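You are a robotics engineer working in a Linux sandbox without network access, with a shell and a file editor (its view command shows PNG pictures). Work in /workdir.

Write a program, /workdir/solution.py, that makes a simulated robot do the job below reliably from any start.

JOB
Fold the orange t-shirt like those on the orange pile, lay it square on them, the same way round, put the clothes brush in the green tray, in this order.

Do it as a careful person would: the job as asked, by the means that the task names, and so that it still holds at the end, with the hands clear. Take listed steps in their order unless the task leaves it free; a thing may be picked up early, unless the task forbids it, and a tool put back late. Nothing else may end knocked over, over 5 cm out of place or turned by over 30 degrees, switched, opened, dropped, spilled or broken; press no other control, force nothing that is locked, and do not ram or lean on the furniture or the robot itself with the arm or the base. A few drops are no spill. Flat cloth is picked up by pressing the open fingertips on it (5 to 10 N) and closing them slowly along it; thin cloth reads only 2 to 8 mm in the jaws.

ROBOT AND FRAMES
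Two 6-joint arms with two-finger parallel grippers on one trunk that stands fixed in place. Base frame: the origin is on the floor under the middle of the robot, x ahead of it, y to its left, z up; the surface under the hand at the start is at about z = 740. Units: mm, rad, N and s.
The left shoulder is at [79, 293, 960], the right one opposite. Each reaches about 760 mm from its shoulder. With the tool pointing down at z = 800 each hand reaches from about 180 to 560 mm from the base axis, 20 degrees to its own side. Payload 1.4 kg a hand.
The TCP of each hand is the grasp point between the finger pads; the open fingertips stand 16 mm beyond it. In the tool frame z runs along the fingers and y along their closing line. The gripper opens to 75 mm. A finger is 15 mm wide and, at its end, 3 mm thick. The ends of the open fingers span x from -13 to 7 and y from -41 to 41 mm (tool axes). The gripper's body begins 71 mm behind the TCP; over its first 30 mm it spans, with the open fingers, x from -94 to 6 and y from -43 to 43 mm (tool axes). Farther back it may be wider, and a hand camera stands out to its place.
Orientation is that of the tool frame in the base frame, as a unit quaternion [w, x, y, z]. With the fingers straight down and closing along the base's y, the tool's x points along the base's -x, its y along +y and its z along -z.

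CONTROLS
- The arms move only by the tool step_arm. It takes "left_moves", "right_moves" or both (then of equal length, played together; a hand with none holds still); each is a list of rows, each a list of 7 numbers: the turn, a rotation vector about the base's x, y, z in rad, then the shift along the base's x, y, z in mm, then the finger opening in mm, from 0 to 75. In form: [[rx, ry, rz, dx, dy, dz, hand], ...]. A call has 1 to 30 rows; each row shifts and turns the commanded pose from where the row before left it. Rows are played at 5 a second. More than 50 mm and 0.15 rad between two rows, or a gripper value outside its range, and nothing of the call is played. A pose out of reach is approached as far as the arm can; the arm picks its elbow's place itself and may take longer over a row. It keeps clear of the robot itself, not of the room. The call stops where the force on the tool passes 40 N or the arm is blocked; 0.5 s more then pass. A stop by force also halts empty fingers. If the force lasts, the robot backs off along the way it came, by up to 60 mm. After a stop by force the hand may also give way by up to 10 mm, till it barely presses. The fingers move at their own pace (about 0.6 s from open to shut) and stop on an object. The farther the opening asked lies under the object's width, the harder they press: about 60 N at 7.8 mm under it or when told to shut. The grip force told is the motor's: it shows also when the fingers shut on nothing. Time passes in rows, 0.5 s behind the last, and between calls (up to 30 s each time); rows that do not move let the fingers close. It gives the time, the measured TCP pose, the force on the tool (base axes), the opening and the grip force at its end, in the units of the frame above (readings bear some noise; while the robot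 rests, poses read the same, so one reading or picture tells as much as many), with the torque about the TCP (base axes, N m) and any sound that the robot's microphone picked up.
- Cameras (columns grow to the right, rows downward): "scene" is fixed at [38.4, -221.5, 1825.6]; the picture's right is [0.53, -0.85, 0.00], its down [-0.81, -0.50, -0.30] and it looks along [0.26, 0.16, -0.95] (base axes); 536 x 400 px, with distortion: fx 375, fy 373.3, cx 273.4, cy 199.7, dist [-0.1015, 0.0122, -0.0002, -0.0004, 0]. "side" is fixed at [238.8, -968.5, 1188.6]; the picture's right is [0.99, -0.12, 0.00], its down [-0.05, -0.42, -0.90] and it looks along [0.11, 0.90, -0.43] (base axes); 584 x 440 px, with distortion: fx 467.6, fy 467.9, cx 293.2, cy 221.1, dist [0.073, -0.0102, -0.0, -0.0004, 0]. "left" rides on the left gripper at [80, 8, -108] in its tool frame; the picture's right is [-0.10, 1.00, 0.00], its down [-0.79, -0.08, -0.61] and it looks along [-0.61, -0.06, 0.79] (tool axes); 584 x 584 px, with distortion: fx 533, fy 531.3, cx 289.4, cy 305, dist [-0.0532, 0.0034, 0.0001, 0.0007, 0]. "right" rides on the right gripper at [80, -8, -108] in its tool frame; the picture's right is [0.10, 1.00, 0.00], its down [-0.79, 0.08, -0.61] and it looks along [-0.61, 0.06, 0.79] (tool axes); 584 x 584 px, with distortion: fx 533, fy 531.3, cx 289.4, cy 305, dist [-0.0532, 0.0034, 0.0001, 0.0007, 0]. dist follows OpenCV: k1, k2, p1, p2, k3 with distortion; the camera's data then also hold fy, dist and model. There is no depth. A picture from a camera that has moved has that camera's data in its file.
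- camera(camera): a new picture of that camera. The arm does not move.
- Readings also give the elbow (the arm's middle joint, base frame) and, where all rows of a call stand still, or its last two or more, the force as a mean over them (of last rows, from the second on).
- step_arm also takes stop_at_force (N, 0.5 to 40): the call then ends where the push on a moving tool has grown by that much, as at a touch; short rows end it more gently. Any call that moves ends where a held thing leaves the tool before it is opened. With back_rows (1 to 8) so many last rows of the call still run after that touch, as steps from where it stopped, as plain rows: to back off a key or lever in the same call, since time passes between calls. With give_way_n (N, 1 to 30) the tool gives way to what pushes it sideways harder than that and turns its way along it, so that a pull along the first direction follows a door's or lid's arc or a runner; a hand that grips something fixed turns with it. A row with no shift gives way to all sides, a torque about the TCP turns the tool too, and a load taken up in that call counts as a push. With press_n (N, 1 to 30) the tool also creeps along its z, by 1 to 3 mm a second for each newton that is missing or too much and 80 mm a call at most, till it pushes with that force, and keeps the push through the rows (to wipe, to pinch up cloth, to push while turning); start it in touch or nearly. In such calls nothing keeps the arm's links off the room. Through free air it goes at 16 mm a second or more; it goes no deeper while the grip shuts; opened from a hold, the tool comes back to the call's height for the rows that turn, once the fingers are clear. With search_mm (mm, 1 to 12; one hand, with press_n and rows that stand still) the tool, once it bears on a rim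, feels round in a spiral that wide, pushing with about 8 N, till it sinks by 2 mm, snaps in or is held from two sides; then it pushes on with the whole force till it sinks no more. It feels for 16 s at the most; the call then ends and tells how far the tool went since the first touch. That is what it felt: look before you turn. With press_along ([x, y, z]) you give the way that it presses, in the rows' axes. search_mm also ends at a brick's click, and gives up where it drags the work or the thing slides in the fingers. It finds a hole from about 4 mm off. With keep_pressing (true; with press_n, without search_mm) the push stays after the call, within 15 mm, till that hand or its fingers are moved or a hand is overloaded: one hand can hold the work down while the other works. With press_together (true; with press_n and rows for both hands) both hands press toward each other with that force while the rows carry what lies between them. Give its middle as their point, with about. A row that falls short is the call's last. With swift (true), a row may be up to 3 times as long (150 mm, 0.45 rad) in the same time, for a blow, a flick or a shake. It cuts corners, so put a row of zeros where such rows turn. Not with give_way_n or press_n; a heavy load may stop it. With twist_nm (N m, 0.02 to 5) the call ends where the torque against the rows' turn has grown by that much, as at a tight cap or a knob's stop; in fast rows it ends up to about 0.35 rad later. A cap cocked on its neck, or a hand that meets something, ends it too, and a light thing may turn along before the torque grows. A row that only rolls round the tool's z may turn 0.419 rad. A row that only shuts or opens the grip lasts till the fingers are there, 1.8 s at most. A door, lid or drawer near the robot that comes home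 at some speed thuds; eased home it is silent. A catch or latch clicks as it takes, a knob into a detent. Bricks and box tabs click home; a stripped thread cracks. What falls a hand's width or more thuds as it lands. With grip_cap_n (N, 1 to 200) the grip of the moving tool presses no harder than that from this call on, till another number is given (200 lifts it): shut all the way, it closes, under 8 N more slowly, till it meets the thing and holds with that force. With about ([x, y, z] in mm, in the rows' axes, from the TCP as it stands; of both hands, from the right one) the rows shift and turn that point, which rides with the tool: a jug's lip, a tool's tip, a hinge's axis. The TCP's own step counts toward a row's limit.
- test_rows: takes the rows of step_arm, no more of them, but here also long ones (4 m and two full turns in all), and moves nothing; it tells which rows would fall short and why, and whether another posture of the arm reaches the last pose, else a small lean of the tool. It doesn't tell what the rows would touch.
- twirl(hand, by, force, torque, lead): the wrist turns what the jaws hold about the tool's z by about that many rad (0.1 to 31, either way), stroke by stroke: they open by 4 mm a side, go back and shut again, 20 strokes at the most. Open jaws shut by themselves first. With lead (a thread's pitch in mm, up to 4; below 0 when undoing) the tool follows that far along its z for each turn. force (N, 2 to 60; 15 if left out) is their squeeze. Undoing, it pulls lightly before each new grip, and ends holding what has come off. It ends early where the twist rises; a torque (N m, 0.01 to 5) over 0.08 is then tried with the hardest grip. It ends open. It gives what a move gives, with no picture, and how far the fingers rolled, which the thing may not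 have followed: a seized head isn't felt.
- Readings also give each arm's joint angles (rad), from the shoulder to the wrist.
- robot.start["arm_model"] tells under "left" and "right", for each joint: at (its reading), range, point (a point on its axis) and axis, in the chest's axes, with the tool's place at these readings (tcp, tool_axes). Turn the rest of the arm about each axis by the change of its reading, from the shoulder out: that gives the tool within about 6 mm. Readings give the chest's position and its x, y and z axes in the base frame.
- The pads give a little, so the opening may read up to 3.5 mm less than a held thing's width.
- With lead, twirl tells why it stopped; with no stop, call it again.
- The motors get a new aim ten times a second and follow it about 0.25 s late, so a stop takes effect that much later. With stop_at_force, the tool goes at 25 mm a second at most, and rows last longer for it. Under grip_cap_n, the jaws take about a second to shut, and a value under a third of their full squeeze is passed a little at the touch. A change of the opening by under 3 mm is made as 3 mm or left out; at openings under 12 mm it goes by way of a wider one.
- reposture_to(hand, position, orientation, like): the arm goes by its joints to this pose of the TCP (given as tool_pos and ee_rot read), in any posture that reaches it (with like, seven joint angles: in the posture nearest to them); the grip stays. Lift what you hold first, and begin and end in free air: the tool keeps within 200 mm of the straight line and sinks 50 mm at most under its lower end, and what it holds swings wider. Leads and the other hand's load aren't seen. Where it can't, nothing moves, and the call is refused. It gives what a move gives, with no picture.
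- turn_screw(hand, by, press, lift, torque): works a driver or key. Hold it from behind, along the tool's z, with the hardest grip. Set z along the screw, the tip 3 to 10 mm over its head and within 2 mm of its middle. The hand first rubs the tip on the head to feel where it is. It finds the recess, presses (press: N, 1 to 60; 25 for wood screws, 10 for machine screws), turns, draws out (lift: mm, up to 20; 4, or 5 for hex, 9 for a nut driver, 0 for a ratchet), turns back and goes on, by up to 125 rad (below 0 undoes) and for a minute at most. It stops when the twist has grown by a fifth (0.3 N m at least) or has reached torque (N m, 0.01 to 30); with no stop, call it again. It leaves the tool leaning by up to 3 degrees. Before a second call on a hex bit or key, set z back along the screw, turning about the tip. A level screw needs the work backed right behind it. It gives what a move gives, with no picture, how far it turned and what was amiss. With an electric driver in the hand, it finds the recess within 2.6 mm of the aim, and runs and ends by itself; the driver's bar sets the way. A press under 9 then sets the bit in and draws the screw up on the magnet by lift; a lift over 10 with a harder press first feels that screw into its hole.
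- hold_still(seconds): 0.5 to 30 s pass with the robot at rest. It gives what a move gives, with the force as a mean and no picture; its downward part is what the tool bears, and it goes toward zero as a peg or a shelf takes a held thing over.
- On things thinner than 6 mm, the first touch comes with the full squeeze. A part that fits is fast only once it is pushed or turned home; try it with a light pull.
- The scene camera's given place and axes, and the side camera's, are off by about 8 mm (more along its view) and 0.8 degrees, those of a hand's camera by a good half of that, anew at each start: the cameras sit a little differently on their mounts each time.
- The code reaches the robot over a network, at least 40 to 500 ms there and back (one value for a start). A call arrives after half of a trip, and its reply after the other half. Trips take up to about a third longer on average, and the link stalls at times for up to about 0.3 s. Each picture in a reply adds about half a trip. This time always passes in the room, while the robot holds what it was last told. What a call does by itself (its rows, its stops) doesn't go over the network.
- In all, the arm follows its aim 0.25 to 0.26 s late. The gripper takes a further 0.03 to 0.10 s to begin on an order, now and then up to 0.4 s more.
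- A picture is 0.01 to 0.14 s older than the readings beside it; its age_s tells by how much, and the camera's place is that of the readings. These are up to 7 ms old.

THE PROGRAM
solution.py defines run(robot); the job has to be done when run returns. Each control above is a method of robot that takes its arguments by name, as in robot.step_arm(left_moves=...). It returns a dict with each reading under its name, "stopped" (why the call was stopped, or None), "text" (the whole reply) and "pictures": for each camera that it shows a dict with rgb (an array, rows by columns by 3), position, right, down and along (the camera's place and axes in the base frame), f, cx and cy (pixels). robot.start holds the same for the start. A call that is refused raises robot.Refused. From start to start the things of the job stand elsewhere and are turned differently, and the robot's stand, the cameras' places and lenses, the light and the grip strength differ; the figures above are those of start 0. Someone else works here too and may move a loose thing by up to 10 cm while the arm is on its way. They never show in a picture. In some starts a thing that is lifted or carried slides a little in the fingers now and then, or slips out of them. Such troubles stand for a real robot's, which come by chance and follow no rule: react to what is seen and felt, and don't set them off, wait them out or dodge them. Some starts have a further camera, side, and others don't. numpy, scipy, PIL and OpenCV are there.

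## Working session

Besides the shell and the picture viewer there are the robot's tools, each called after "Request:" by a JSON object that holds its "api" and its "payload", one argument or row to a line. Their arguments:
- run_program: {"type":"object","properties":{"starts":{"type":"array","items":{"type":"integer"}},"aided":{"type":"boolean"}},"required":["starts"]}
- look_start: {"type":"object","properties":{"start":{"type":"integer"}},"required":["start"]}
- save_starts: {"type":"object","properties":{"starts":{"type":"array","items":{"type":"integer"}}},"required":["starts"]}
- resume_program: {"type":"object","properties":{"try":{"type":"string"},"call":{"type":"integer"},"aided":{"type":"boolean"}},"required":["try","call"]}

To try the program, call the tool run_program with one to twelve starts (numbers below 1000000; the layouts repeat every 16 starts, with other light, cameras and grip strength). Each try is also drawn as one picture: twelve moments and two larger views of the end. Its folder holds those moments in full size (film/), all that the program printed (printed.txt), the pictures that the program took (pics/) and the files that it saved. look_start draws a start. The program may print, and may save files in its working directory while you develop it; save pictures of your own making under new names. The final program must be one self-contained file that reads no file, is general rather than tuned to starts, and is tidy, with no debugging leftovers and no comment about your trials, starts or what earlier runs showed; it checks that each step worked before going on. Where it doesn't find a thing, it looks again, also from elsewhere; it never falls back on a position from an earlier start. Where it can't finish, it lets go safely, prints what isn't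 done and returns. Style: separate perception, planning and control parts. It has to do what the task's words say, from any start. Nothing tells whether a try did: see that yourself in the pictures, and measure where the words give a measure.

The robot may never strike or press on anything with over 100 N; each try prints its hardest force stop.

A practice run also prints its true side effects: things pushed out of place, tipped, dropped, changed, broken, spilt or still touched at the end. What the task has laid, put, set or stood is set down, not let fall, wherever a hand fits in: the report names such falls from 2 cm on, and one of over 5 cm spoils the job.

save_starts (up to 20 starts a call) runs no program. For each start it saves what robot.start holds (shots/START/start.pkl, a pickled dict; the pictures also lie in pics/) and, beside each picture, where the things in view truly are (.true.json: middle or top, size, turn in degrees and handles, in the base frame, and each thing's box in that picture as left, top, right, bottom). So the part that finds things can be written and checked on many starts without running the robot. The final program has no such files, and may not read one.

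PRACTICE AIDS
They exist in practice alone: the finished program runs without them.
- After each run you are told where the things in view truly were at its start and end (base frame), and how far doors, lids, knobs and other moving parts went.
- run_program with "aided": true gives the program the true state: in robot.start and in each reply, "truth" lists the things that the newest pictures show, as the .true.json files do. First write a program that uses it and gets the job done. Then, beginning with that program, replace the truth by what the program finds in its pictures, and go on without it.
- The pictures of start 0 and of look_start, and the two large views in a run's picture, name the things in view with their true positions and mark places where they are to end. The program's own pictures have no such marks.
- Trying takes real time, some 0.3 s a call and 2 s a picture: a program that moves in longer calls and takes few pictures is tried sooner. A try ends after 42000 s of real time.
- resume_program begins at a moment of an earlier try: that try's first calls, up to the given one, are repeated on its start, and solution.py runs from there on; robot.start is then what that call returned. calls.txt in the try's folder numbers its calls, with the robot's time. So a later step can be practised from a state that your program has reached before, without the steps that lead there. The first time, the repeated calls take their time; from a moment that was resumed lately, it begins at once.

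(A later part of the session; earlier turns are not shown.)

```bash
cd /workdir && cat src/0_head.py src/1_perception.py
```

```text
"""Fold the orange t-shirt, lay it on the orange pile, put the clothes brush in the green tray.

The shirt stays print up throughout. It is slid round until it lies crosswise, both sides are
folded under, the strip is slid on until its collar points away, and it is lifted by its middle
line, which halves it, and laid on the pile. Units: mm, rad, N; base frame.
"""
import contextlib
import itertools
import math
from dataclasses import dataclass, replace
from functools import cached_property, partial

import cv2
import numpy as np
from scipy import ndimage
from scipy.optimize import least_squares
from scipy.spatial.distance import cdist
from scipy.spatial.transform import Rotation

SIDES = ("left", "right")
SIGN = {"left": 1, "right": -1}
TABLE = 740.0
CLOTH = TABLE + 2.0
UP = np.array([0.0, 0.0, 1.0])
FINGERTIP = 16.0
OPEN = 75.0
rad = math.radians


class Trouble(Exception):
    """A step that cannot be finished."""


def wrap(angle, period=2 * math.pi):
    return (angle + period / 2) % period - period / 2


def direction(angle):
    return np.array([math.cos(angle), math.sin(angle), 0.0])


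@dataclass(frozen=True)
class Patch:
    """A rectangle on a level plane; a garment's heading points to its collar."""
    x: float
    y: float
    heading: float
    length: float
    width: float
    z: float = CLOTH

    @property
    def centre(self):
        return np.array([self.x, self.y, self.z])

    @property
    def along(self):
        return direction(self.heading)

    @property
    def across(self):
        return direction(self.heading + math.pi / 2)

    def at(self, along, across, up=0.0):
        return self.centre + along * self.along + across * self.across + up * UP

    def local(self, points):
        return (np.asarray(points)[..., :2] - self.centre[:2]) @ np.array([self.along[:2], self.across[:2]]).T

    def distance(self, points):
        return np.linalg.norm(np.maximum(abs(self.local(points)) - [self.length / 2, self.width / 2], 0), axis=-1)

    def holds(self, points, margin=0.0):
        return self.distance(points) <= margin

    def corners(self):
        return np.array([self.at(a * self.length / 2, b * self.width / 2) for a in (-1, 1) for b in (-1, 1)])

    def moved(self, along=0.0, across=0.0, turn=0.0, **changes):
        x, y, _ = self.at(along, across)
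        return replace(self, x=x, y=y, heading=self.heading + turn, **changes)

    def shifted(self, by):
        return replace(self, x=self.x + by[0], y=self.y + by[1])

    def toward(self, other, share):
        x, y, z = self.centre + (other.centre - self.centre) * share
        return replace(self, x=x, y=y, z=z, heading=self.heading + wrap(other.heading - self.heading) * share)
# ---------------------------------------------------------------------------- perception

WORKSPACE = Patch(520.0, 0.0, 0.0, 720.0, 1500.0)
FIRST_LOOK = Patch(480.0, 0.0, 0.0, 450.0, 700.0)
SEAM_STEP = 1.5
PACKET = 14.0       # thickness of a folded shirt at its collar
BRUSH_HEIGHT = 28.0
TRAY_FLOOR = TABLE + 4.0
TRAY_RIM = TABLE + 14.0
TIP_CORNERS = np.array([[7.0, -39.0, FINGERTIP], [7.0, 39.0, FINGERTIP]])


class View:
    """A picture with its camera; shift corrects the camera's given place."""

    def __init__(self, picture, shift=0.0):
        self.rgb = np.asarray(picture["rgb"], np.float32)
        self.position = np.array(picture["position"], float) + shift
        self.axes = np.array([picture["right"], picture["down"], picture["along"]], float)
        self.focal = np.array([picture["f"], picture.get("fy", picture["f"])], float)
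        self.middle = np.array([picture["cx"], picture["cy"]], float)
        self.distortion = picture.get("dist", [0.0] * 5)

    def project(self, points):
        x, y, depth = np.moveaxis((points - self.position) @ self.axes.T, -1, 0)
        x, y = np.clip([x, y] / np.maximum(depth, 1e-3), -1.3, 1.3)
        k1, k2, p1, p2, k3 = self.distortion
        r2 = x * x + y * y
        gain = 1 + r2 * (k1 + r2 * (k2 + r2 * k3))
        u = x * gain + 2 * p1 * x * y + p2 * (r2 + 2 * x * x)
        v = y * gain + 2 * p2 * x * y + p1 * (r2 + 2 * y * y)
        return np.stack([u, v], -1) * self.focal + self.middle


class Plan:
    """What a view shows of a patch, as if seen from straight above, with the white set neutral."""

    def __init__(self, view, patch, step):
        self.step = step
        along, across = np.meshgrid(*[np.arange(-round(size / 2 / step), round(size / 2 / step) + 1) * step
                                      for size in (patch.length, patch.width)], indexing="ij")
        self.points = patch.centre + along[..., None] * patch.along + across[..., None] * patch.across
        pixels = view.project(self.points).astype(np.float32)
        self.seen = ((pixels >= 0) & (pixels <= np.array(view.rgb.shape[1::-1]) - 1)).all(-1)
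        rgb = cv2.remap(cv2.GaussianBlur(view.rgb, (0, 0), 0.6), pixels[..., 0], pixels[..., 1], cv2.INTER_LINEAR)
        floor = rgb.min(-1) * self.seen
        white = np.median(rgb[floor >= np.percentile(floor, 88)], axis=0)
        self.red, self.green, self.blue = np.moveaxis(rgb / np.maximum(white, 1.0), -1, 0) * self.seen
        self.warmth = (self.red - self.blue) / np.maximum(self.red, 0.05)
        self.hue = (self.green - self.blue) / np.maximum(self.red - self.blue, 0.01)

    def orange(self):
        mask = (self.warmth > 0.33) & (self.hue < 0.43) & (self.red > 0.3)
        return ndimage.binary_fill_holes(ndimage.binary_closing(mask))

    def wooden(self):
        return (self.warmth > 0.28) & (self.hue > 0.42) & (self.hue < 0.8) & (self.red > 0.42)

    def greenish(self):
        return (self.green - np.maximum(self.red, self.blue) > 0.18 * self.green) & (self.green > 0.2)

    def paleness(self):
        return np.clip(self.blue / np.maximum(self.red, 0.05), 0, 1).astype(np.float32)

    def depth(self, mask):
        return cv2.distanceTransform(mask.astype(np.uint8), cv2.DIST_L2, cv2.DIST_MASK_PRECISE) * self.step

    def blobs(self, mask, least_area):
        """The connected parts of a mask, the largest first."""
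        labels, _ = ndimage.label(mask)
        areas = np.bincount(labels.ravel())[1:] * self.step ** 2
        return [labels == i + 1 for i in np.argsort(-areas) if areas[i] >= least_area]


def around(patch, margin, **changes):
    return replace(patch, length=patch.length + 2 * margin, width=patch.width + 2 * margin, **changes)


def enclosing(points):
    """The smallest rectangle round some points of a level plane."""
    (x, y), (first, second), angle = cv2.minAreaRect(points[:, :2].astype(np.float32))
    heading = wrap(rad(angle + (90 if second > first else 0)), math.pi)
    return Patch(x, y, heading, max(first, second), min(first, second), points[0, 2])


def edges(points, patch, stations):
    """The right and the left edge of a shape at some stations along a patch."""
    along, across = patch.local(points).T
    slices = [across[abs(along - station) < 4] for station in stations]
    return np.array([(part.min(), part.max()) if len(part) else (np.nan, np.nan) for part in slices]).T


def straight_line(stations, values):
    """Slope and offset of a line through the values, unmoved by a few strays."""
    known = np.isfinite(values)
    if known.sum() < len(values) / 2:
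        return 0.0, 0.0
    return least_squares(lambda line: np.polyval(line, stations[known]) - values[known], [0.0, 0.0],
                         loss="soft_l1", f_scale=1.5).x


def square_up(points, patch):
    """Lay a patch on a shape's middle line, from end to end, as wide as its hem half."""
    for _ in range(3):
        low, high = np.percentile(patch.local(points)[:, 0], [0.2, 99.9])
        patch = patch.moved(along=(low + high) / 2, length=high - low)
        stations = np.linspace(-0.45, 0.38, 40) * patch.length
        right, left = edges(points, patch, stations)
        slope, offset = straight_line(stations, (left + right) / 2)
        patch = patch.moved(across=offset, turn=math.atan(slope), width=np.nanmedian((left - right)[stations < 0]))
    return patch


def align_to_side(points, patch):
    """Lay a flat shirt's patch on a shirt of which only the hem and the left side are unfolded."""
    stations = np.linspace(-0.45, 0.0, 25) * patch.length
    for _ in range(3):
        slope, offset = straight_line(stations, edges(points, patch, stations)[1])
        patch = patch.moved(across=offset - patch.width / 2, turn=math.atan(slope))
    return patch.moved(along=np.percentile(patch.local(points)[:, 0], 0.2) + patch.length / 2)


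def mirror_axis(plan, mask):
    """The heading of a flat shirt: along its axis of symmetry, toward the wider end."""
    points = plan.points[mask][::7, :2]
    centre = points.mean(0)
    hull = set(map(tuple, np.round(points / 12).astype(int)))

    def match(angle):
        normal = direction(angle + math.pi / 2)[:2]
        mirrored = points - 2 * np.outer((points - centre) @ normal, normal)
        return sum(cell in hull for cell in map(tuple, np.round(mirrored / 12).astype(int)))

    patch = Patch(*centre, max(np.radians(np.arange(0, 180, 3)), key=match), 0.0, 0.0)
    along, across = patch.local(points).T
    return patch if np.average(along, weights=across ** 4) > 0 else patch.moved(turn=-math.pi)


def find_garments(view):
    """The flat shirt and, roughly, the orange pile."""
    plan = Plan(view, WORKSPACE, 2.5)
    orange = plan.orange()
    cores = plan.blobs(plan.depth(orange) > 60, 400)
    if len(cores) < 2:
        return None
    pile = around(enclosing(plan.points[cores[1]]), 60)
    rest = next(blob for blob in plan.blobs(orange & ~pile.holds(plan.points, 6), 400) if blob[cores[0]].any())
    return square_up(plan.points[rest], mirror_axis(plan, rest)), pile


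def garment_points(view, guess, pile):
    """The points of the garment that lies about where guess is."""
    plan = Plan(view, around(guess, 230), 2.0)
    blobs = plan.blobs(plan.orange() & ~pile.holds(plan.points, 14), 20000)
    return plan.points[blobs[0]] if blobs else None


def find_print(view, patch):
    """The middle of the boldest part of the print on a garment."""
    plan = Plan(view, around(patch, 60), 2.0)
    inside = (plan.depth(plan.orange()) > 25) & patch.holds(plan.points)
    if not inside.any():
        return None
    pale = (plan.paleness() - np.median(plan.paleness()[inside])) * inside
    boldness = cv2.GaussianBlur(pale, (0, 0), 18 / plan.step)
    return plan.points.reshape(-1, 3)[boldness.argmax()]


def find_pile(view, guess):
    """The top of the pile that lies about where guess is; its print lies toward the folded end."""
    plan = Plan(view, around(guess, 160), 1.5)
    orange = plan.orange()
    depth = plan.depth(orange)
    cores = [core for core in plan.blobs(depth > 60, 400) if enclosing(plan.points[core]).length < 150]
    if not cores:
        return None
    core = min(cores, key=lambda blob: np.linalg.norm(plan.points[blob].mean(0) - guess.centre))
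    top = orange & around(enclosing(plan.points[core]), 64).holds(plan.points)
    points = plan.points[top]
    inside = top & (depth > 12)
    ink = np.maximum(plan.paleness()[inside] - np.median(plan.paleness()[inside]) - 0.12, 0)
    if ink.sum() == 0:
        return None
    middle = np.average(plan.points[inside], axis=0, weights=ink)
    pile = enclosing(points)
    collarward = plan.points[inside].mean(0) - middle
    pile = max((pile.moved(turn=k * math.pi / 2) for k in range(4)), key=lambda patch: patch.along @ collarward)
    for _ in range(2):
        stations = np.linspace(-0.3, 0.2, 20) * pile.length
        slopes = [straight_line(stations, edge)[0] for edge in edges(points, pile, stations)]
        pile = pile.moved(turn=math.atan(np.mean(slopes)))
    low, high = np.percentile(pile.local(points), [0.3, 99.7], axis=0)
    flank = (pile.local(view.position) - pile.local(middle)) * (pile.z - TABLE - 12) / (view.position[2] - pile.z)
    low, high = low - np.minimum(flank, 0), high - np.maximum(flank, 0)
    pile = pile.moved(along=(low[0] + high[0]) / 2, across=pile.local(middle)[1], length=high[0] - low[0],
                      width=high[1] - low[1])
    return replace(pile, heading=wrap(pile.heading))


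def seams(view, patch):
    """The fine shading of the orange cloth in a patch, in steps of SEAM_STEP."""
    plan = Plan(view, patch, SEAM_STEP)
    cloth = (plan.warmth > 0.33) & (plan.hue < 0.43) & (plan.red > 0.2)
    cloth = ndimage.binary_erosion(cloth, iterations=2).astype(np.float32)
    shade = np.log(np.maximum(plan.red, 0.05)).astype(np.float32)
    fine, coarse = (cv2.GaussianBlur(shade * cloth, (0, 0), blur) / (cv2.GaussianBlur(cloth, (0, 0), blur) + 1e-4)
                    for blur in (1.0, 4.0))
    return np.clip(fine - coarse, -0.08, 0.08) * cloth


def collar_offset(bare, covered, pile):
    """How far the collar of a shirt laid on the pile lies from that of the pile's top (along, across)."""
    reach = 36
    search = around(pile.moved(along=pile.length / 2 - 38, length=42.0, width=108.0), reach * SEAM_STEP)
    collar = seams(bare, search)[reach:-reach, reach:-reach]
    laid = seams(covered, replace(search, z=pile.z + PACKET))[:-reach // 2]
    best = (0.4, None)
    for degrees in range(-15, 16, 5):
        turn = cv2.getRotationMatrix2D(((collar.shape[1] - 1) / 2, 0.8 * collar.shape[0]), degrees, 1.0)
        scores = cv2.matchTemplate(laid, cv2.warpAffine(collar, turn, collar.shape[::-1]), cv2.TM_CCOEFF_NORMED)
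        if scores.max() > best[0]:
            best = (scores.max(), (np.array(np.unravel_index(scores.argmax(), scores.shape)) - reach) * SEAM_STEP)
    return best[1]


def overhang(view, pile):
    """How far the cloth on the pile reaches out beyond it."""
    plan = Plan(view, around(pile, 160), 2.5)
    blobs = plan.blobs(ndimage.binary_opening(plan.orange(), iterations=2), 20000)
    return pile.distance(plan.points[blobs[0]]).max() if blobs else None


def find_box(plan, mask, lengths, widths, least_share):
    """The largest rectangle of about the given size, on a light ground, that a part of a mask fills enough."""
    light = np.maximum(plan.red, plan.green) > 0.45
    for blob in plan.blobs(ndimage.binary_opening(ndimage.binary_closing(mask, iterations=2), iterations=2), 900):
        box = enclosing(plan.points[blob])
        filled = blob.sum() * plan.step ** 2 > least_share * box.length * box.width
        sized = lengths[0] < box.length < lengths[1] and widths[0] < box.width < widths[1]
        if filled and sized and light[box.holds(plan.points, 50) & ~blob].mean() > 0.55:
            return box
    return None


def find_brush(view, region):
    plan = Plan(view, region, 2.0)
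    return find_box(plan, plan.wooden(), (85, 150), (8, 62), 0.6)


def find_tray(view, region):
    plan = Plan(view, region, 2.0)
    return find_box(plan, plan.greenish(), (135, 230), (60, 125), 0.25)


def tray_offset(view, tray):
    """How far left of its expected place the sides of the tray are seen."""
    plan = Plan(view, around(tray, 40, z=TRAY_RIM), 1.5)
    right, left = edges(plan.points[plan.greenish()], tray, np.linspace(-0.4, 0.4, 17) * tray.length)
    whole = abs(left - right - tray.width) < 12
    return np.median((left + right)[whole]) / 2 if whole.sum() >= 3 else 0.0


def has_moved(before, now, region, colour):
    """Whether a colour shows where it did not before; what the arms hide counts for nothing."""
    earlier, later = Plan(before, region, 2.5), Plan(now, region, 2.5)
    return bool(later.blobs(colour(later) & (earlier.depth(~colour(earlier)) > 6), 300))


def mount_error(picture, tcp, axes):
    """How far a hand camera sits from its given place (tool axes), told by the open fingertips."""
    view = View(picture)
    corners = tcp + TIP_CORNERS @ axes.T
    red = cv2.GaussianBlur(view.rgb[..., 0], (0, 0), 1.0)
    tips = []
    for column, row in np.round(view.project(corners)).astype(int):
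        window = red[row - 60:row + 110, column - 70:column + 70]
        dark, light = np.percentile(window, [3, 75])
        labels, _ = ndimage.label(window < dark + 0.4 * (light - dark))
        rows, columns = np.nonzero(labels == np.bincount(labels[-1], minlength=2)[1:].argmax() + 1)
        if len(rows) < 500 or rows.min() == 0:
            return None
        tips.append([column - 70 + columns[rows <= rows.min() + 4].mean(), row - 60 + rows.min()])
    found = least_squares(lambda error: (view.project(corners - axes @ error) - tips).ravel(), np.zeros(3))
    return found.x if np.linalg.norm(found.x) < 18 and abs(found.fun).max() < 8 else None


def scene_error(scene, close, spot, level):
    """What must be added to the scene camera's places, told by a print that a hand camera sees
    at the touched spot; level is that spot's true height."""
    near = Plan(close, Patch(*spot[:2], 0.0, 100.0, 100.0, spot[2]), 0.5)
    clear = ndimage.binary_erosion(near.red > 0.55 * np.percentile(near.red[near.seen], 70), iterations=6)
    clear = clear.astype(np.float32)
    pale = cv2.GaussianBlur(near.paleness() * clear, (0, 0), 5) / (cv2.GaussianBlur(clear, (0, 0), 5) + 1e-6)
    pale, clear = pale[::2, ::2], clear[::2, ::2]
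    far = Plan(scene, Patch(*spot[:2], 0.0, 200.0, 200.0, level), 1.0).paleness()
    best = (0.6, None)
    for degrees in range(-8, 9, 2):
        turn = cv2.getRotationMatrix2D((50, 50), degrees, 1.0)
        scores = cv2.matchTemplate(far, cv2.warpAffine(pale, turn, pale.shape), cv2.TM_CCOEFF_NORMED,
                                   mask=cv2.warpAffine(clear, turn, pale.shape, flags=cv2.INTER_NEAREST))
        scores = np.nan_to_num(scores, posinf=0, neginf=0)
        if scores.max() > best[0]:
            best = (scores.max(), np.array([*(50 - np.array(np.unravel_index(scores.argmax(), scores.shape))), 0.0]))
    return best[1]
```

```bash
cd /workdir && cat src/2_planning.py src/3_control.py
```

```text
# ---------------------------------------------------------------------------- planning

FINGERS_DOWN = np.diag([-1.0, 1.0, -1.0])
HAND_BALLS = np.array([[80, 0, -108], [-82, 31, -83], [-82, -31, -83], [-6, 31, -83], [-6, -31, -83],
                       [-44, 0, -135], [-44, 0, -175]], float)
HAND_RADII = np.array([35, 15, 15, 15, 15, 38, 42], float)
DECK_CORNER = np.array([155.0, 460.0, 870.0])   # of the platform that carries the arms
CRUISE = TABLE + 125.0
REST_RADIUS = 205.0
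MOST_ROLL = rad(67)
PARK_BEARINGS = {"left": (10, 35, -15, -45), "right": (10, 35, 60, 80, -15, -45)}   # degrees outward; a wall is left

# How dearly yaw, lean and roll are given up where a pose is out of reach.
ANY_ATTITUDE = (1.0, 0.3, 0.5)
LEVEL_JAWS = (1.0, 0.3, 3.0)
STEADY_LEAN = (0.4, 1.0, 0.6)

HOLD_SPAN = 50.0        # from the strip's middle line to each hand
TAUT_SPAN = 54.0
HOLD_LEAN = rad(34)
HANG_LEAN = rad(38)
LAY_ROLL = rad(18)
LAY_START = (50.0, 15.0)    # beyond the pile's far edge, and left of its middle
LAY_END = (22.0, 5.0)       # inside its near edge, and left of its middle
LAY_HEIGHT = 26.0
SLIDE_STRETCH = 0.05
SLIDE_LAG = rad(6)
NEAREST_SLIDE = DECK_CORNER[0] + 140.0      # nearer, a hand has to lean back and its wrist meets the other arm


@dataclass(frozen=True)
class SideFold:
    line: dict          # left of the shirt's middle line at each hand, as a share of its width
    lifts: dict         # how high each hand lifts that line
    swing: float        # how far inward it is carried
    overrun: float      # how far past its place it is laid back, which pulls the flap straight
    most_left: float    # the share of the shirt's width that may show afterwards


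SIDE_FOLDS = (SideFold({"left": -0.2, "right": -0.215}, {"left": 180.0, "right": 180.0}, 150.0, 40.0, 0.92),
              SideFold({"left": 0.255, "right": 0.29}, {"left": 150.0, "right": 160.0}, 150.0, 15.0, 0.78))


@dataclass(frozen=True)
class Hold:
    """Where fingertips press on a garment to slide it; a yaw of None is left to the arm."""
    along: float
    across: float
    yaw: float = None
    roll: float = 0.0


@dataclass(frozen=True, eq=False)
class Pose:
    """The fingertips' place; yaw turns the hand, lean tips the fingers forward, roll to the left."""
    tip: np.ndarray
    yaw: float
    lean: float = 0.0
    roll: float = 0.0

    @property
    def attitude(self):
        return np.array([self.yaw, self.lean, self.roll])

    @cached_property
    def axes(self):
        (cy, cl, cr), (sy, sl, sr) = np.cos(self.attitude), np.sin(self.attitude)
        return (np.array([[cy, -sy, 0], [sy, cy, 0], [0, 0, 1]]) @ np.array([[1, 0, 0], [0, cr, -sr], [0, sr, cr]])
                @ np.array([[cl, 0, -sl], [0, 1, 0], [sl, 0, cl]]) @ FINGERS_DOWN)

    @property
    def tcp(self):
        return self.tip - FINGERTIP * self.axes[:, 2]

    @property
    def balls(self):
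        return self.tcp + HAND_BALLS @ self.axes.T

    def shifted(self, by):
        return replace(self, tip=self.tip + by)

    def toward(self, other, share):
        return pose_of(self.tip + (other.tip - self.tip) * share,
                       Rotation.from_rotvec(self.turn_to(other) * share).as_matrix() @ self.axes)

    def turn_to(self, other):
        return Rotation.from_matrix(other.axes @ self.axes.T).as_rotvec()


def pose_of(tip, axes, near_yaw=0.0):
    yaw, roll, back = Rotation.from_matrix(axes @ FINGERS_DOWN).as_euler("ZXY")
    return Pose(tip, near_yaw + wrap(yaw - near_yaw), -back, roll)


class Arm:
    """The geometry of one arm, taken from the robot's arm model."""

    def __init__(self, model, chest):
        points, axes = np.array(model["point"]) + chest, np.array(model["axis"])
        tcp, tool = np.array(model["tcp"]) + chest, np.array(model["tool_axes"])
        wrist = points[5] + axes[5] * ((points[6] - points[5]) @ axes[5])
        self.base = np.array([*points[0, :2], points[1, 2]])
        self.offset, self.upper, self.fore, self.link = np.linalg.norm(
            np.diff([self.base, points[1], points[3], points[4], wrist], axis=0), axis=1)
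        self.wrist = tool @ (wrist - tcp)
        joints = [1, 3, 4, 5, 6]
        limits = np.array(model["range"])[joints]
        self.play = (limits[:, 1] - limits[:, 0]) / 2 - 0.04
        self.middle = limits.mean(1) - np.array(model["at"])[joints] + self.solve(tcp, tool.T)[0]
        self.middle[3:] = 0.0

    def solve(self, tcp, axes):
        """The angles from the shoulder out, the reach to spare, and the joints' places."""
        wrist = tcp + axes @ self.wrist
        bearing = self.bearing(wrist)
        out, sideways = direction(bearing), direction(bearing + math.pi / 2)
        fingers = axes[:, 2]
        lean = math.atan2(fingers @ out, -fingers[2])
        shoulder = self.base + self.offset * out
        forearm_end = wrist - self.link * (math.sin(lean) * out - math.cos(lean) * UP)
        ahead, height = (forearm_end - shoulder) @ out, forearm_end[2] - shoulder[2]
        span, slope = math.hypot(ahead, height), math.atan2(height, ahead)
        upper = slope + corner_angle(self.upper, span, self.fore)
        fore = slope - corner_angle(self.fore, span, self.upper)
        back = -(math.cos(lean) * out + math.sin(lean) * UP)
        angles = np.array([math.pi / 2 - upper, upper - fore, fore + math.pi / 2 - lean,
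                           math.asin(max(-1.0, min(1.0, fingers @ sideways))),
                           math.atan2(-axes[:, 1] @ back, axes[:, 0] @ back)])
        elbow = shoulder + self.upper * (math.cos(upper) * out + math.sin(upper) * UP)
        return angles, self.upper + self.fore - span, np.array([shoulder, elbow, forearm_end, wrist, tcp])

    def bearing(self, point):
        return math.atan2(point[1] - self.base[1], point[0] - self.base[0])

    def margins(self, pose, other=None):
        """The room left, in about mm, to the arm's limits, the table, the robot and the other hand."""
        angles, spare, _ = self.solve(pose.tcp, pose.axes)
        balls = pose.balls
        off_deck = abs(balls) - DECK_CORNER
        rooms = [[spare - 6, 200 * (MOST_ROLL - abs(pose.roll))], 200 * (self.play - abs(angles - self.middle)),
                 balls[:, 2] - HAND_RADII - TABLE + 4,
                 np.linalg.norm((balls - self.base)[:, :2], axis=1) - HAND_RADII - 55,
                 np.linalg.norm(np.maximum(off_deck, 0), axis=1) + np.minimum(off_deck.max(1), 0) - HAND_RADII - 20]
        if other is not None:
            rooms.append((cdist(balls, other.balls) - HAND_RADII).min(1) - HAND_RADII - 6)
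        return np.concatenate(rooms)

    def misfits(self, attitude, wish, weights, other):
        lacking = np.maximum(0, 8 - self.margins(Pose(wish.tip, *attitude), other))
        return np.concatenate([weights * (attitude - wish.attitude), 0.2 * lacking])

    def fit(self, wish, weights=ANY_ATTITUDE, other=None):
        """The pose at the wished place whose attitude is the nearest one that the arm can take."""
        if not self.misfits(wish.attitude, wish, weights, other).any():
            return wish
        bearing = self.bearing(wish.tip)
        guesses = ([np.clip(wish.yaw, bearing - 1.8, bearing + 1.8), wish.lean, wish.roll],
                   [np.clip(wish.yaw, bearing - 0.8, bearing + 0.8), 0.7, 0.0])
        fits = [least_squares(self.misfits, guess, args=(wish, weights, other), max_nfev=30) for guess in guesses]
        return Pose(wish.tip, *min(fits, key=lambda found: found.cost).x)

    def strain(self, wish, weights=ANY_ATTITUDE):
        """How far a wished pose lies from one that the arm can take."""
        return np.linalg.norm(self.misfits(self.fit(wish, weights).attitude, wish, weights, None))


def corner_angle(first, second, opposite):
    return math.acos(max(-1.0, min(1.0, (first ** 2 + second ** 2 - opposite ** 2) / (2 * first * second))))


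def fitted(arms, stage, weights=ANY_ATTITUDE):
    """A stage (a pose for each hand that moves) brought within reach, the hands clear of each other."""
    poses, other = {}, None
    for side, wish in stage.items():
        other = poses[side] = arms[side].fit(wish, weights, other)
    return poses


def shifted(stage, by):
    return {side: pose.shifted(by) for side, pose in stage.items()}


def in_steps(stages, speed):
    """The stages with enough between them that no step is longer than speed."""
    steps = stages[:1]
    for start, goal in zip(stages, stages[1:]):
        count = math.ceil(max(max(np.linalg.norm(goal[side].tip - start[side].tip) / speed,
                                  np.linalg.norm(start[side].turn_to(goal[side])) / 0.12, 1) for side in goal))
        steps += [{side: start[side].toward(goal[side], (i + 1) / count) for side in goal} for i in range(count)]
    return steps


def plan_route(arms, start, goal):
    """Up, across above all things on the table and clear of the shoulders, and down."""
    def waypoint(side, share):
        first, last = start[side], goal[side]
        tip = first.tip + (last.tip - first.tip) * share
        out = (tip - arms[side].base) * [1, 1, 0]
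        return Pose(tip + UP * max(0, CRUISE - tip[2]) + out * max(0, REST_RADIUS / np.linalg.norm(out) - 1),
                    *(first.attitude + (last.attitude - first.attitude) * share))

    stages = [{side: waypoint(side, share) for side in goal} for share in np.linspace(0, 1, 7)]
    return [fitted(arms, stage) for stage in stages + [goal]]


def rest_pose(arms, side, outward=10.0):
    arm, bearing = arms[side], SIGN[side] * rad(outward)
    return arm.fit(Pose(arm.base + REST_RADIUS * direction(bearing), bearing, rad(5)))


def plan_parks(arms, eye, patches):
    """Places to rest the arms, those first that hide the least of some patches from a camera."""
    def hidden(side, pose):
        joints = arms[side].solve(pose.tcp, pose.axes)[2]
        points = np.concatenate([*(np.linspace(a, b, 6) for a, b in zip(joints, joints[1:])), pose.balls])
        scale = (eye[2] - TABLE) / (eye[2] - points[:, 2])
        shadow = eye + (points - eye) * scale[:, None]
        return sum((np.maximum(0, 60 * scale - patch.distance(shadow)) ** 2).sum() for patch in patches)

    ranked = {side: sorted((rest_pose(arms, side, outward) for outward in PARK_BEARINGS[side]),
                           key=partial(hidden, side)) for side in SIDES}
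    return [dict(zip(SIDES, poses)) for poses in zip(*ranked.values())]


def plan_slide(arms, start, goal, holds, bulge=0.0):
    """Stages for fingertips that press on a garment, draw it taut and slide it from start to goal."""
    shares = np.linspace(0, 1, 9)
    patches = [start.toward(goal, share) for share in shares]
    patches = [replace(patch, y=patch.y + bulge * 6.75 * share * (1 - share) ** 2)
               for patch, share in zip(patches, shares)]
    halfway = patches[len(patches) // 2]
    stretches = 1 + SLIDE_STRETCH * np.minimum(1, 0.4 * np.sign(shares) + shares)

    def pose(side, hold, patch, stretch):
        easiest = arms[side].bearing(halfway.at(hold.along, hold.across)) - halfway.heading
        yaw, weights = (easiest, ANY_ATTITUDE) if hold.yaw is None else (hold.yaw, LEVEL_JAWS)
        wish = Pose(patch.at(hold.along * stretch, hold.across), patch.heading + yaw, rad(10), hold.roll)
        return arms[side].fit(wish, weights)

    return [{side: pose(side, hold, patch, stretch) for side, hold in holds.items()}
            for patch, stretch in zip(patches, stretches)]


def shirt_holds(shirt):
    return {"left": Hold(-0.33 * shirt.length, -0.36 * shirt.width),
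            "right": Hold(0.36 * shirt.length, 0.32 * shirt.width)}


def strip_holds(strip):
    """The open left hand has a fingertip over each flap, and presses harder on the one that trails."""
    return {"left": Hold(-0.37 * strip.length, 3.0, 0.0, rad(-2)), "right": Hold(0.25 * strip.length, 0.0)}


def fold_pinches(shirt, line, width):
    """The left hand at the hem and the right one at the shoulder, the jaws closing across a fold line."""
    return {"left": Pose(shirt.at(23 - shirt.length / 2, line["left"] * width), shirt.heading),
            "right": Pose(shirt.at(shirt.length / 2 - 26, line["right"] * width), shirt.heading + math.pi)}


def crosswise_place(arms, shirt):
    """Where to fold the sides: with the near sleeve on the table, as far as the arms reach."""
    def cost(ahead):
        place = replace(shirt, x=shirt.x + ahead, y=shirt.y - 15, heading=-math.pi / 2)
        pinches = fold_pinches(place.moved(across=-SIDE_FOLDS[0].overrun), SIDE_FOLDS[1].line, shirt.width)
        return max(arms[side].strain(pose, LEVEL_JAWS) for side, pose in pinches.items()) + abs(ahead - 30) / 700, place

    return min(map(cost, range(-45, 31, 15)), key=lambda choice: choice[0])[1]


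def plan_side_fold(arms, pinches, outward, fold):
    """Stages that lift a fold line till its flap hangs, and stages that lay it back on the flap."""
    def stage(out, share, gap=0.0):
        return fitted(arms, {side: pose.shifted(outward * out + UP * (fold.lifts[side] * share + gap))
                             for side, pose in pinches.items()})

    lift = [stage(fold.swing * (math.cos(angle) - 1), math.sin(angle)) for angle in np.radians([30, 45, 60, 75, 90])]
    lay = [stage((fold.swing + fold.overrun) * share - fold.swing, 1 - share, 8 * share)
           for share in np.linspace(0, 1, 7)[1:]]
    return lift, lay


def middle_hold(line, span, lean=HOLD_LEAN, roll=0.0):
    """The hands facing each other on the strip's middle line, the jaws closing across that line."""
    return {side: Pose(line.at(0, SIGN[side] * span), line.heading - SIGN[side] * math.pi / 2, lean, SIGN[side] * roll)
            for side in SIDES}


def strip_pinches(strip):
    """The hold on a strip that lies on the table; the fingertips toward its collar press a little harder."""
    return middle_hold(replace(strip, z=CLOTH + 5), HOLD_SPAN, roll=rad(-1))


def lengthwise_place(arms, strip, pile, near_edge):
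    """Where to pick the strip up: collar away, clear of the pile, in good reach of both hands."""
    def cost(heading, y):
        x = max(strip.x - 30, max(near_edge + 5, NEAREST_SLIDE) + 0.37 * strip.length)
        place = replace(strip, x=x, y=y, heading=heading)
        hold = middle_hold(place.moved(turn=-SLIDE_LAG), HOLD_SPAN)
        strain = 2.5 * max(arms[side].strain(pose, LEVEL_JAWS) for side, pose in hold.items())
        strain += 0.08 * max(0, np.linalg.norm((place.at(0.25 * strip.length, 0) - arms["right"].base)[:2]) - 640) / 50
        gap = pile.distance(np.linspace(*place.corners()[::2], 12)).min()
        return strain + 0.3 * abs(heading - strip.heading) + abs(y - strip.y) / 1500 + max(0, 25 - gap) / 50, place

    choices = itertools.product(np.radians([-20, -10, 0]), strip.y + np.array([-90, -60, -30, 0, 30]))
    return min(itertools.starmap(cost, choices), key=lambda choice: choice[0])[1]


def hanging_line(strip, pile):
    """Where the strip's middle line has to be for its ends to hang higher than the pile."""
    return replace(strip, z=pile.z + strip.length / 2 + 29)


def plan_hang(arms, strip, pile):
    """Stages that lift the strip by its middle line; the hands lean further, which keeps the flaps shut."""
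    top = hanging_line(strip, pile)
    return [fitted(arms, middle_hold(strip.toward(top, share), TAUT_SPAN, HOLD_LEAN + HANG_LEAN * share), STEADY_LEAN)
            for share in np.linspace(0, 1, 6)[1:]]


def stretch_across(arms, pile):
    """From 0 to 1, how far the left arm has to stretch across: it sags, and the collar hangs to the right."""
    return float(np.clip((arms["left"].base[1] - pile.y - 470) / 190, 0, 1))


def first_aim(arms, pile):
    return np.array([0.0, 2 + 34 * stretch_across(arms, pile)])


def plan_lay(arms, strip, pile, span, aim):
    """Stages that carry the hanging strip past the pile, that lay it back on it, and that leave it.

    aim moves the collar along and across the pile: the upper half follows the hands' line, the lower their path.
    """
    def stage(line, lean, roll, sag=0.0, spread=0.0):
        hold = middle_hold(line, span + spread, HOLD_LEAN + lean, roll)
        return fitted(arms, {**hold, "left": hold["left"].shifted(UP * (5 + sag))}, STEADY_LEAN)

    top, turn, sag = hanging_line(strip, pile), aim[1] / 210, 12 * stretch_across(arms, pile)
    farthest = pile.moved(pile.length / 2 + LAY_START[0], LAY_START[1] - 0.7 * aim[1], turn, z=top.z - 41)
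    for short in range(0, 101, 5):
        start = farthest.shifted(-short * direction(arms["left"].bearing(farthest.centre)))
        wish = middle_hold(start, span, HOLD_LEAN + HANG_LEAN, LAY_ROLL)["left"]
        if arms["left"].strain(wish, STEADY_LEAN) < 0.25 + 0.003 * short:
            break
    end = pile.moved(LAY_END[0] + aim[0] - pile.length / 2, LAY_END[1] + 0.3 * aim[1], turn, z=pile.z + LAY_HEIGHT)
    carry = [stage(top.toward(replace(start, z=top.z), share), HANG_LEAN, LAY_ROLL * share, sag * share)
             for share in np.linspace(0, 1, 10)[1:]]
    lay = [stage(start.toward(end, share), HANG_LEAN * min(1, 2.5 - 2.25 * share), LAY_ROLL, sag * (1 - share))
           for share in np.linspace(0, 1, 8)]
    leave = [stage(end.moved(along=-20 * share, z=end.z + 80 * share), 0.0, LAY_ROLL * (1 - share), spread=20 * share)
             for share in (0.3, 1.0)]
    return carry, lay, leave


def plan_transfer(arm, brush, place):
    """The poses at which a hand takes the brush across its middle and sets it down, equally tilted."""
    def cost(yaws, lean, roll):
        poses = [Pose(patch.centre * [1, 1, 0] + UP * (patch.z + 10), yaw, lean, roll)
                 for patch, yaw in zip((brush, place), yaws)]
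        lacking = sum(max(0, 12 - arm.margins(pose.shifted(UP * up)).min()) for pose in poses for up in (0, 70))
        twist = sum(abs(pose.yaw - arm.bearing(pose.tip)) for pose in poses)
        return lacking + abs(lean) + 3 * abs(roll) + 0.05 * twist, poses

    yaws = itertools.product(*[wrap(patch.heading, math.pi) + np.array([-math.pi, 0, math.pi]) for patch in (brush, place)])
    yaws = [pair for pair in yaws
            if all(abs(yaw - arm.bearing(patch.centre)) < 2.1 for yaw, patch in zip(pair, (brush, place)))]
    choices = itertools.product(yaws, np.radians(range(0, 46, 5)), np.radians([0, -12, 12]))
    return min(itertools.starmap(cost, choices), key=lambda choice: choice[0])[1]


def moved_with(pose, before, after):
    """A pose at the middle of a patch, after that has been moved."""
    return replace(pose.shifted(after.centre - before.centre), yaw=pose.yaw + wrap(after.heading - before.heading, math.pi))
# ---------------------------------------------------------------------------- control

MOST_ROWS = 30
PRESS_DOWN = {"press_along": [0, 0, -1]}
TILT_PER_DRIFT = rad(0.25)      # in a pinch the lower fingertip sticks and draws the hand its way
MOST_TILT = rad(6)


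class Rig:
    """Moves the hands through stages and keeps the latest readings."""

    def __init__(self, robot):
        self.robot = robot
        self.reading = robot.start
        chest = np.array(robot.start["chest position"], float)
        self.arms = {side: Arm(robot.start["arm_model"][side], chest) for side in SIDES}
        self.opening = dict.fromkeys(SIDES, OPEN)
        self.bias = dict.fromkeys(SIDES, np.zeros(3))       # corrects a hand's readings
        self.mount = dict.fromkeys(SIDES, np.zeros(3))      # corrects its camera's place, in tool axes
        self.tilt = dict.fromkeys(SIDES, 0.0)               # the roll at which its fingertips are truly level

    def correct(self, side, bias):
        self.arms[side].base += bias - self.bias[side]
        self.bias[side] = bias

    def pose(self, side):
        w, x, y, z = self.reading[f"{side}_ee_rot"]
        axes = Rotation.from_quat([x, y, z, w]).as_matrix()
        tip = np.array(self.reading[f"{side}_tool_pos"]) + FINGERTIP * axes[:, 2] + self.bias[side]
        return pose_of(tip, axes, self.arms[side].bearing(tip))

    def stage(self, sides=SIDES):
        return {side: self.pose(side) for side in sides}

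    def levelled(self, stage):
        stage = {side: replace(pose, roll=pose.roll + self.tilt[side]) for side, pose in stage.items()}
        return fitted(self.arms, stage, LEVEL_JAWS)

    def span(self):
        return np.linalg.norm(self.pose("left").tip - self.pose("right").tip) / 2

    def width(self, side):
        return self.reading[f"{side}_width"]

    def off(self, stage):
        return max(np.linalg.norm(self.pose(side).tip - pose.tip) for side, pose in stage.items())

    def picture(self, camera):
        return self.robot.camera(camera=camera)["pictures"][camera]

    def hand_view(self, side, find_mount=False):
        picture, pose = self.picture(side), self.pose(side)
        mount = mount_error(picture, pose.tcp - self.bias[side], pose.axes) if find_mount else None
        if mount is not None:
            self.mount[side] = mount
        return View(picture, self.bias[side] + pose.axes @ self.mount[side])

    def play(self, rows, **options):
        moves = {f"{side}_moves": np.array(rows[side], float).tolist() for side in rows}
        self.reading = self.robot.step_arm(**moves, **options)
        return self.reading["stopped"]

    def grip(self, openings, rows=2, **options):
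        self.opening.update(openings)
        return self.play({side: [[0] * 6 + [opening]] * rows for side, opening in openings.items()}, **options)

    def follow(self, stages, speed=40.0, pause=0, **options):
        """Move through the stages, going on from where a call fell short; gives the reason of a stop."""
        sides = list(stages[0])
        steps = in_steps([self.stage(sides), *stages], speed) + stages[-1:] * pause
        setbacks = 0
        while len(steps) > 1:
            part, steps = steps[:MOST_ROWS + 1], steps[min(MOST_ROWS, len(steps) - 1):]
            rows = {side: [[*a[side].turn_to(b[side]), *(b[side].tcp - a[side].tcp), self.opening[side]]
                           for a, b in zip(part, part[1:])] for side in sides}
            if self.play(rows, **options):
                return self.reading["stopped"]
            if self.off(part[-1]) > 40:
                setbacks += 1
                if setbacks > 4:
                    raise Trouble("an arm cannot go where it is needed")
                reached = min(range(len(part)), key=lambda i: self.off(part[i]))
                steps = in_steps([self.stage(sides), *part[reached + 1 + setbacks:-1], *steps], speed)
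        return None

    def move(self, stages, speed=40.0, pause=0, **options):
        stopped = self.follow(stages, speed, pause, **options)
        if stopped:
            raise Trouble(stopped)

    def travel(self, goal, openings=None, speed=42.0):
        self.opening.update(openings or {})
        self.move(plan_route(self.arms, self.stage(goal), goal), speed)

    def rise(self, sides, height=70.0):
        here = self.stage(sides)
        self.move([fitted(self.arms, shifted(here, UP * height * share)) for share in (0.35, 1.0)], 25.0)

    def lower(self, sides):
        """Go down till the hands meet something or nearly reach the table."""
        goal = {side: pose.shifted(UP * (TABLE + 12 - pose.tip[2])) for side, pose in self.stage(sides).items()}
        self.follow([fitted(self.arms, goal)], 8.0, stop_at_force=18)

    def press(self, sides, force):
        """Sink till the hands rest on something with that force."""
        for rows in (7, 3, 3, 5, 5):
            before = self.stage(sides)
            self.grip({side: self.opening[side] for side in sides}, rows, press_n=force, **PRESS_DOWN)
            if all(before[side].tip[2] - self.pose(side).tip[2] < 1.5 for side in sides):
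                return

    def unload(self, sides):
        """Go straight up a little, so that arms bent by pressing spring back."""
        self.move([shifted(self.stage(sides), UP * 26)], 13.0)

    def slide(self, stages, force):
        """Press the fingertips on cloth and draw it through the stages."""
        stages = [self.levelled(stage) for stage in stages]
        self.move([shifted(stages[0], UP * 6)])
        self.press(SIDES, force)
        sunk = {side: UP * (self.pose(side).tip[2] - stages[0][side].tip[2]) for side in SIDES}
        stages = [{side: pose.shifted(sunk[side]) for side, pose in stage.items()} for stage in stages[1:]]
        self.move(stages, 12.0, 2, press_n=force, **PRESS_DOWN)
        self.rise(SIDES)

    def smooth_out(self, sides, opening):
        """Undo a pinch: open the fingers along the cloth and leave it."""
        self.grip(dict.fromkeys(sides, opening), 6, press_n=6, **PRESS_DOWN)
        self.unload(sides)

    def pinch(self, stage, force, creep=0.0):
        """Press the open fingertips on cloth and close them along it; pressing pushes them ahead by creep."""
        self.move([shifted(stage, UP * 5)])
        opening = max(self.opening[side] for side in stage)
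        widths, start = [opening, *np.arange(opening, 0, -5), 0, 0, 0], self.stage(stage)
        self.opening.update({side: 0.0 for side in stage})
        for _ in range(4):
            rows = {}
            for side, pose in start.items():
                back = (pose.tip - self.pose(side).tip) * [1, 1, 0] - creep * direction(pose.yaw)
                rows[side] = [[0, 0, 0, *(back / 3 * (0 < i <= 3)), width] for i, width in enumerate(widths)]
            if not self.play(rows, press_n=force, **PRESS_DOWN):
                break
            widths = [width for width in widths if width < max(map(self.width, stage))] + [0]
        for side, pose in start.items():
            drift = (self.pose(side).tip - pose.tip) @ direction(pose.yaw + math.pi / 2)
            self.tilt[side] = np.clip(self.tilt[side] + TILT_PER_DRIFT * drift, -MOST_TILT, MOST_TILT)
```

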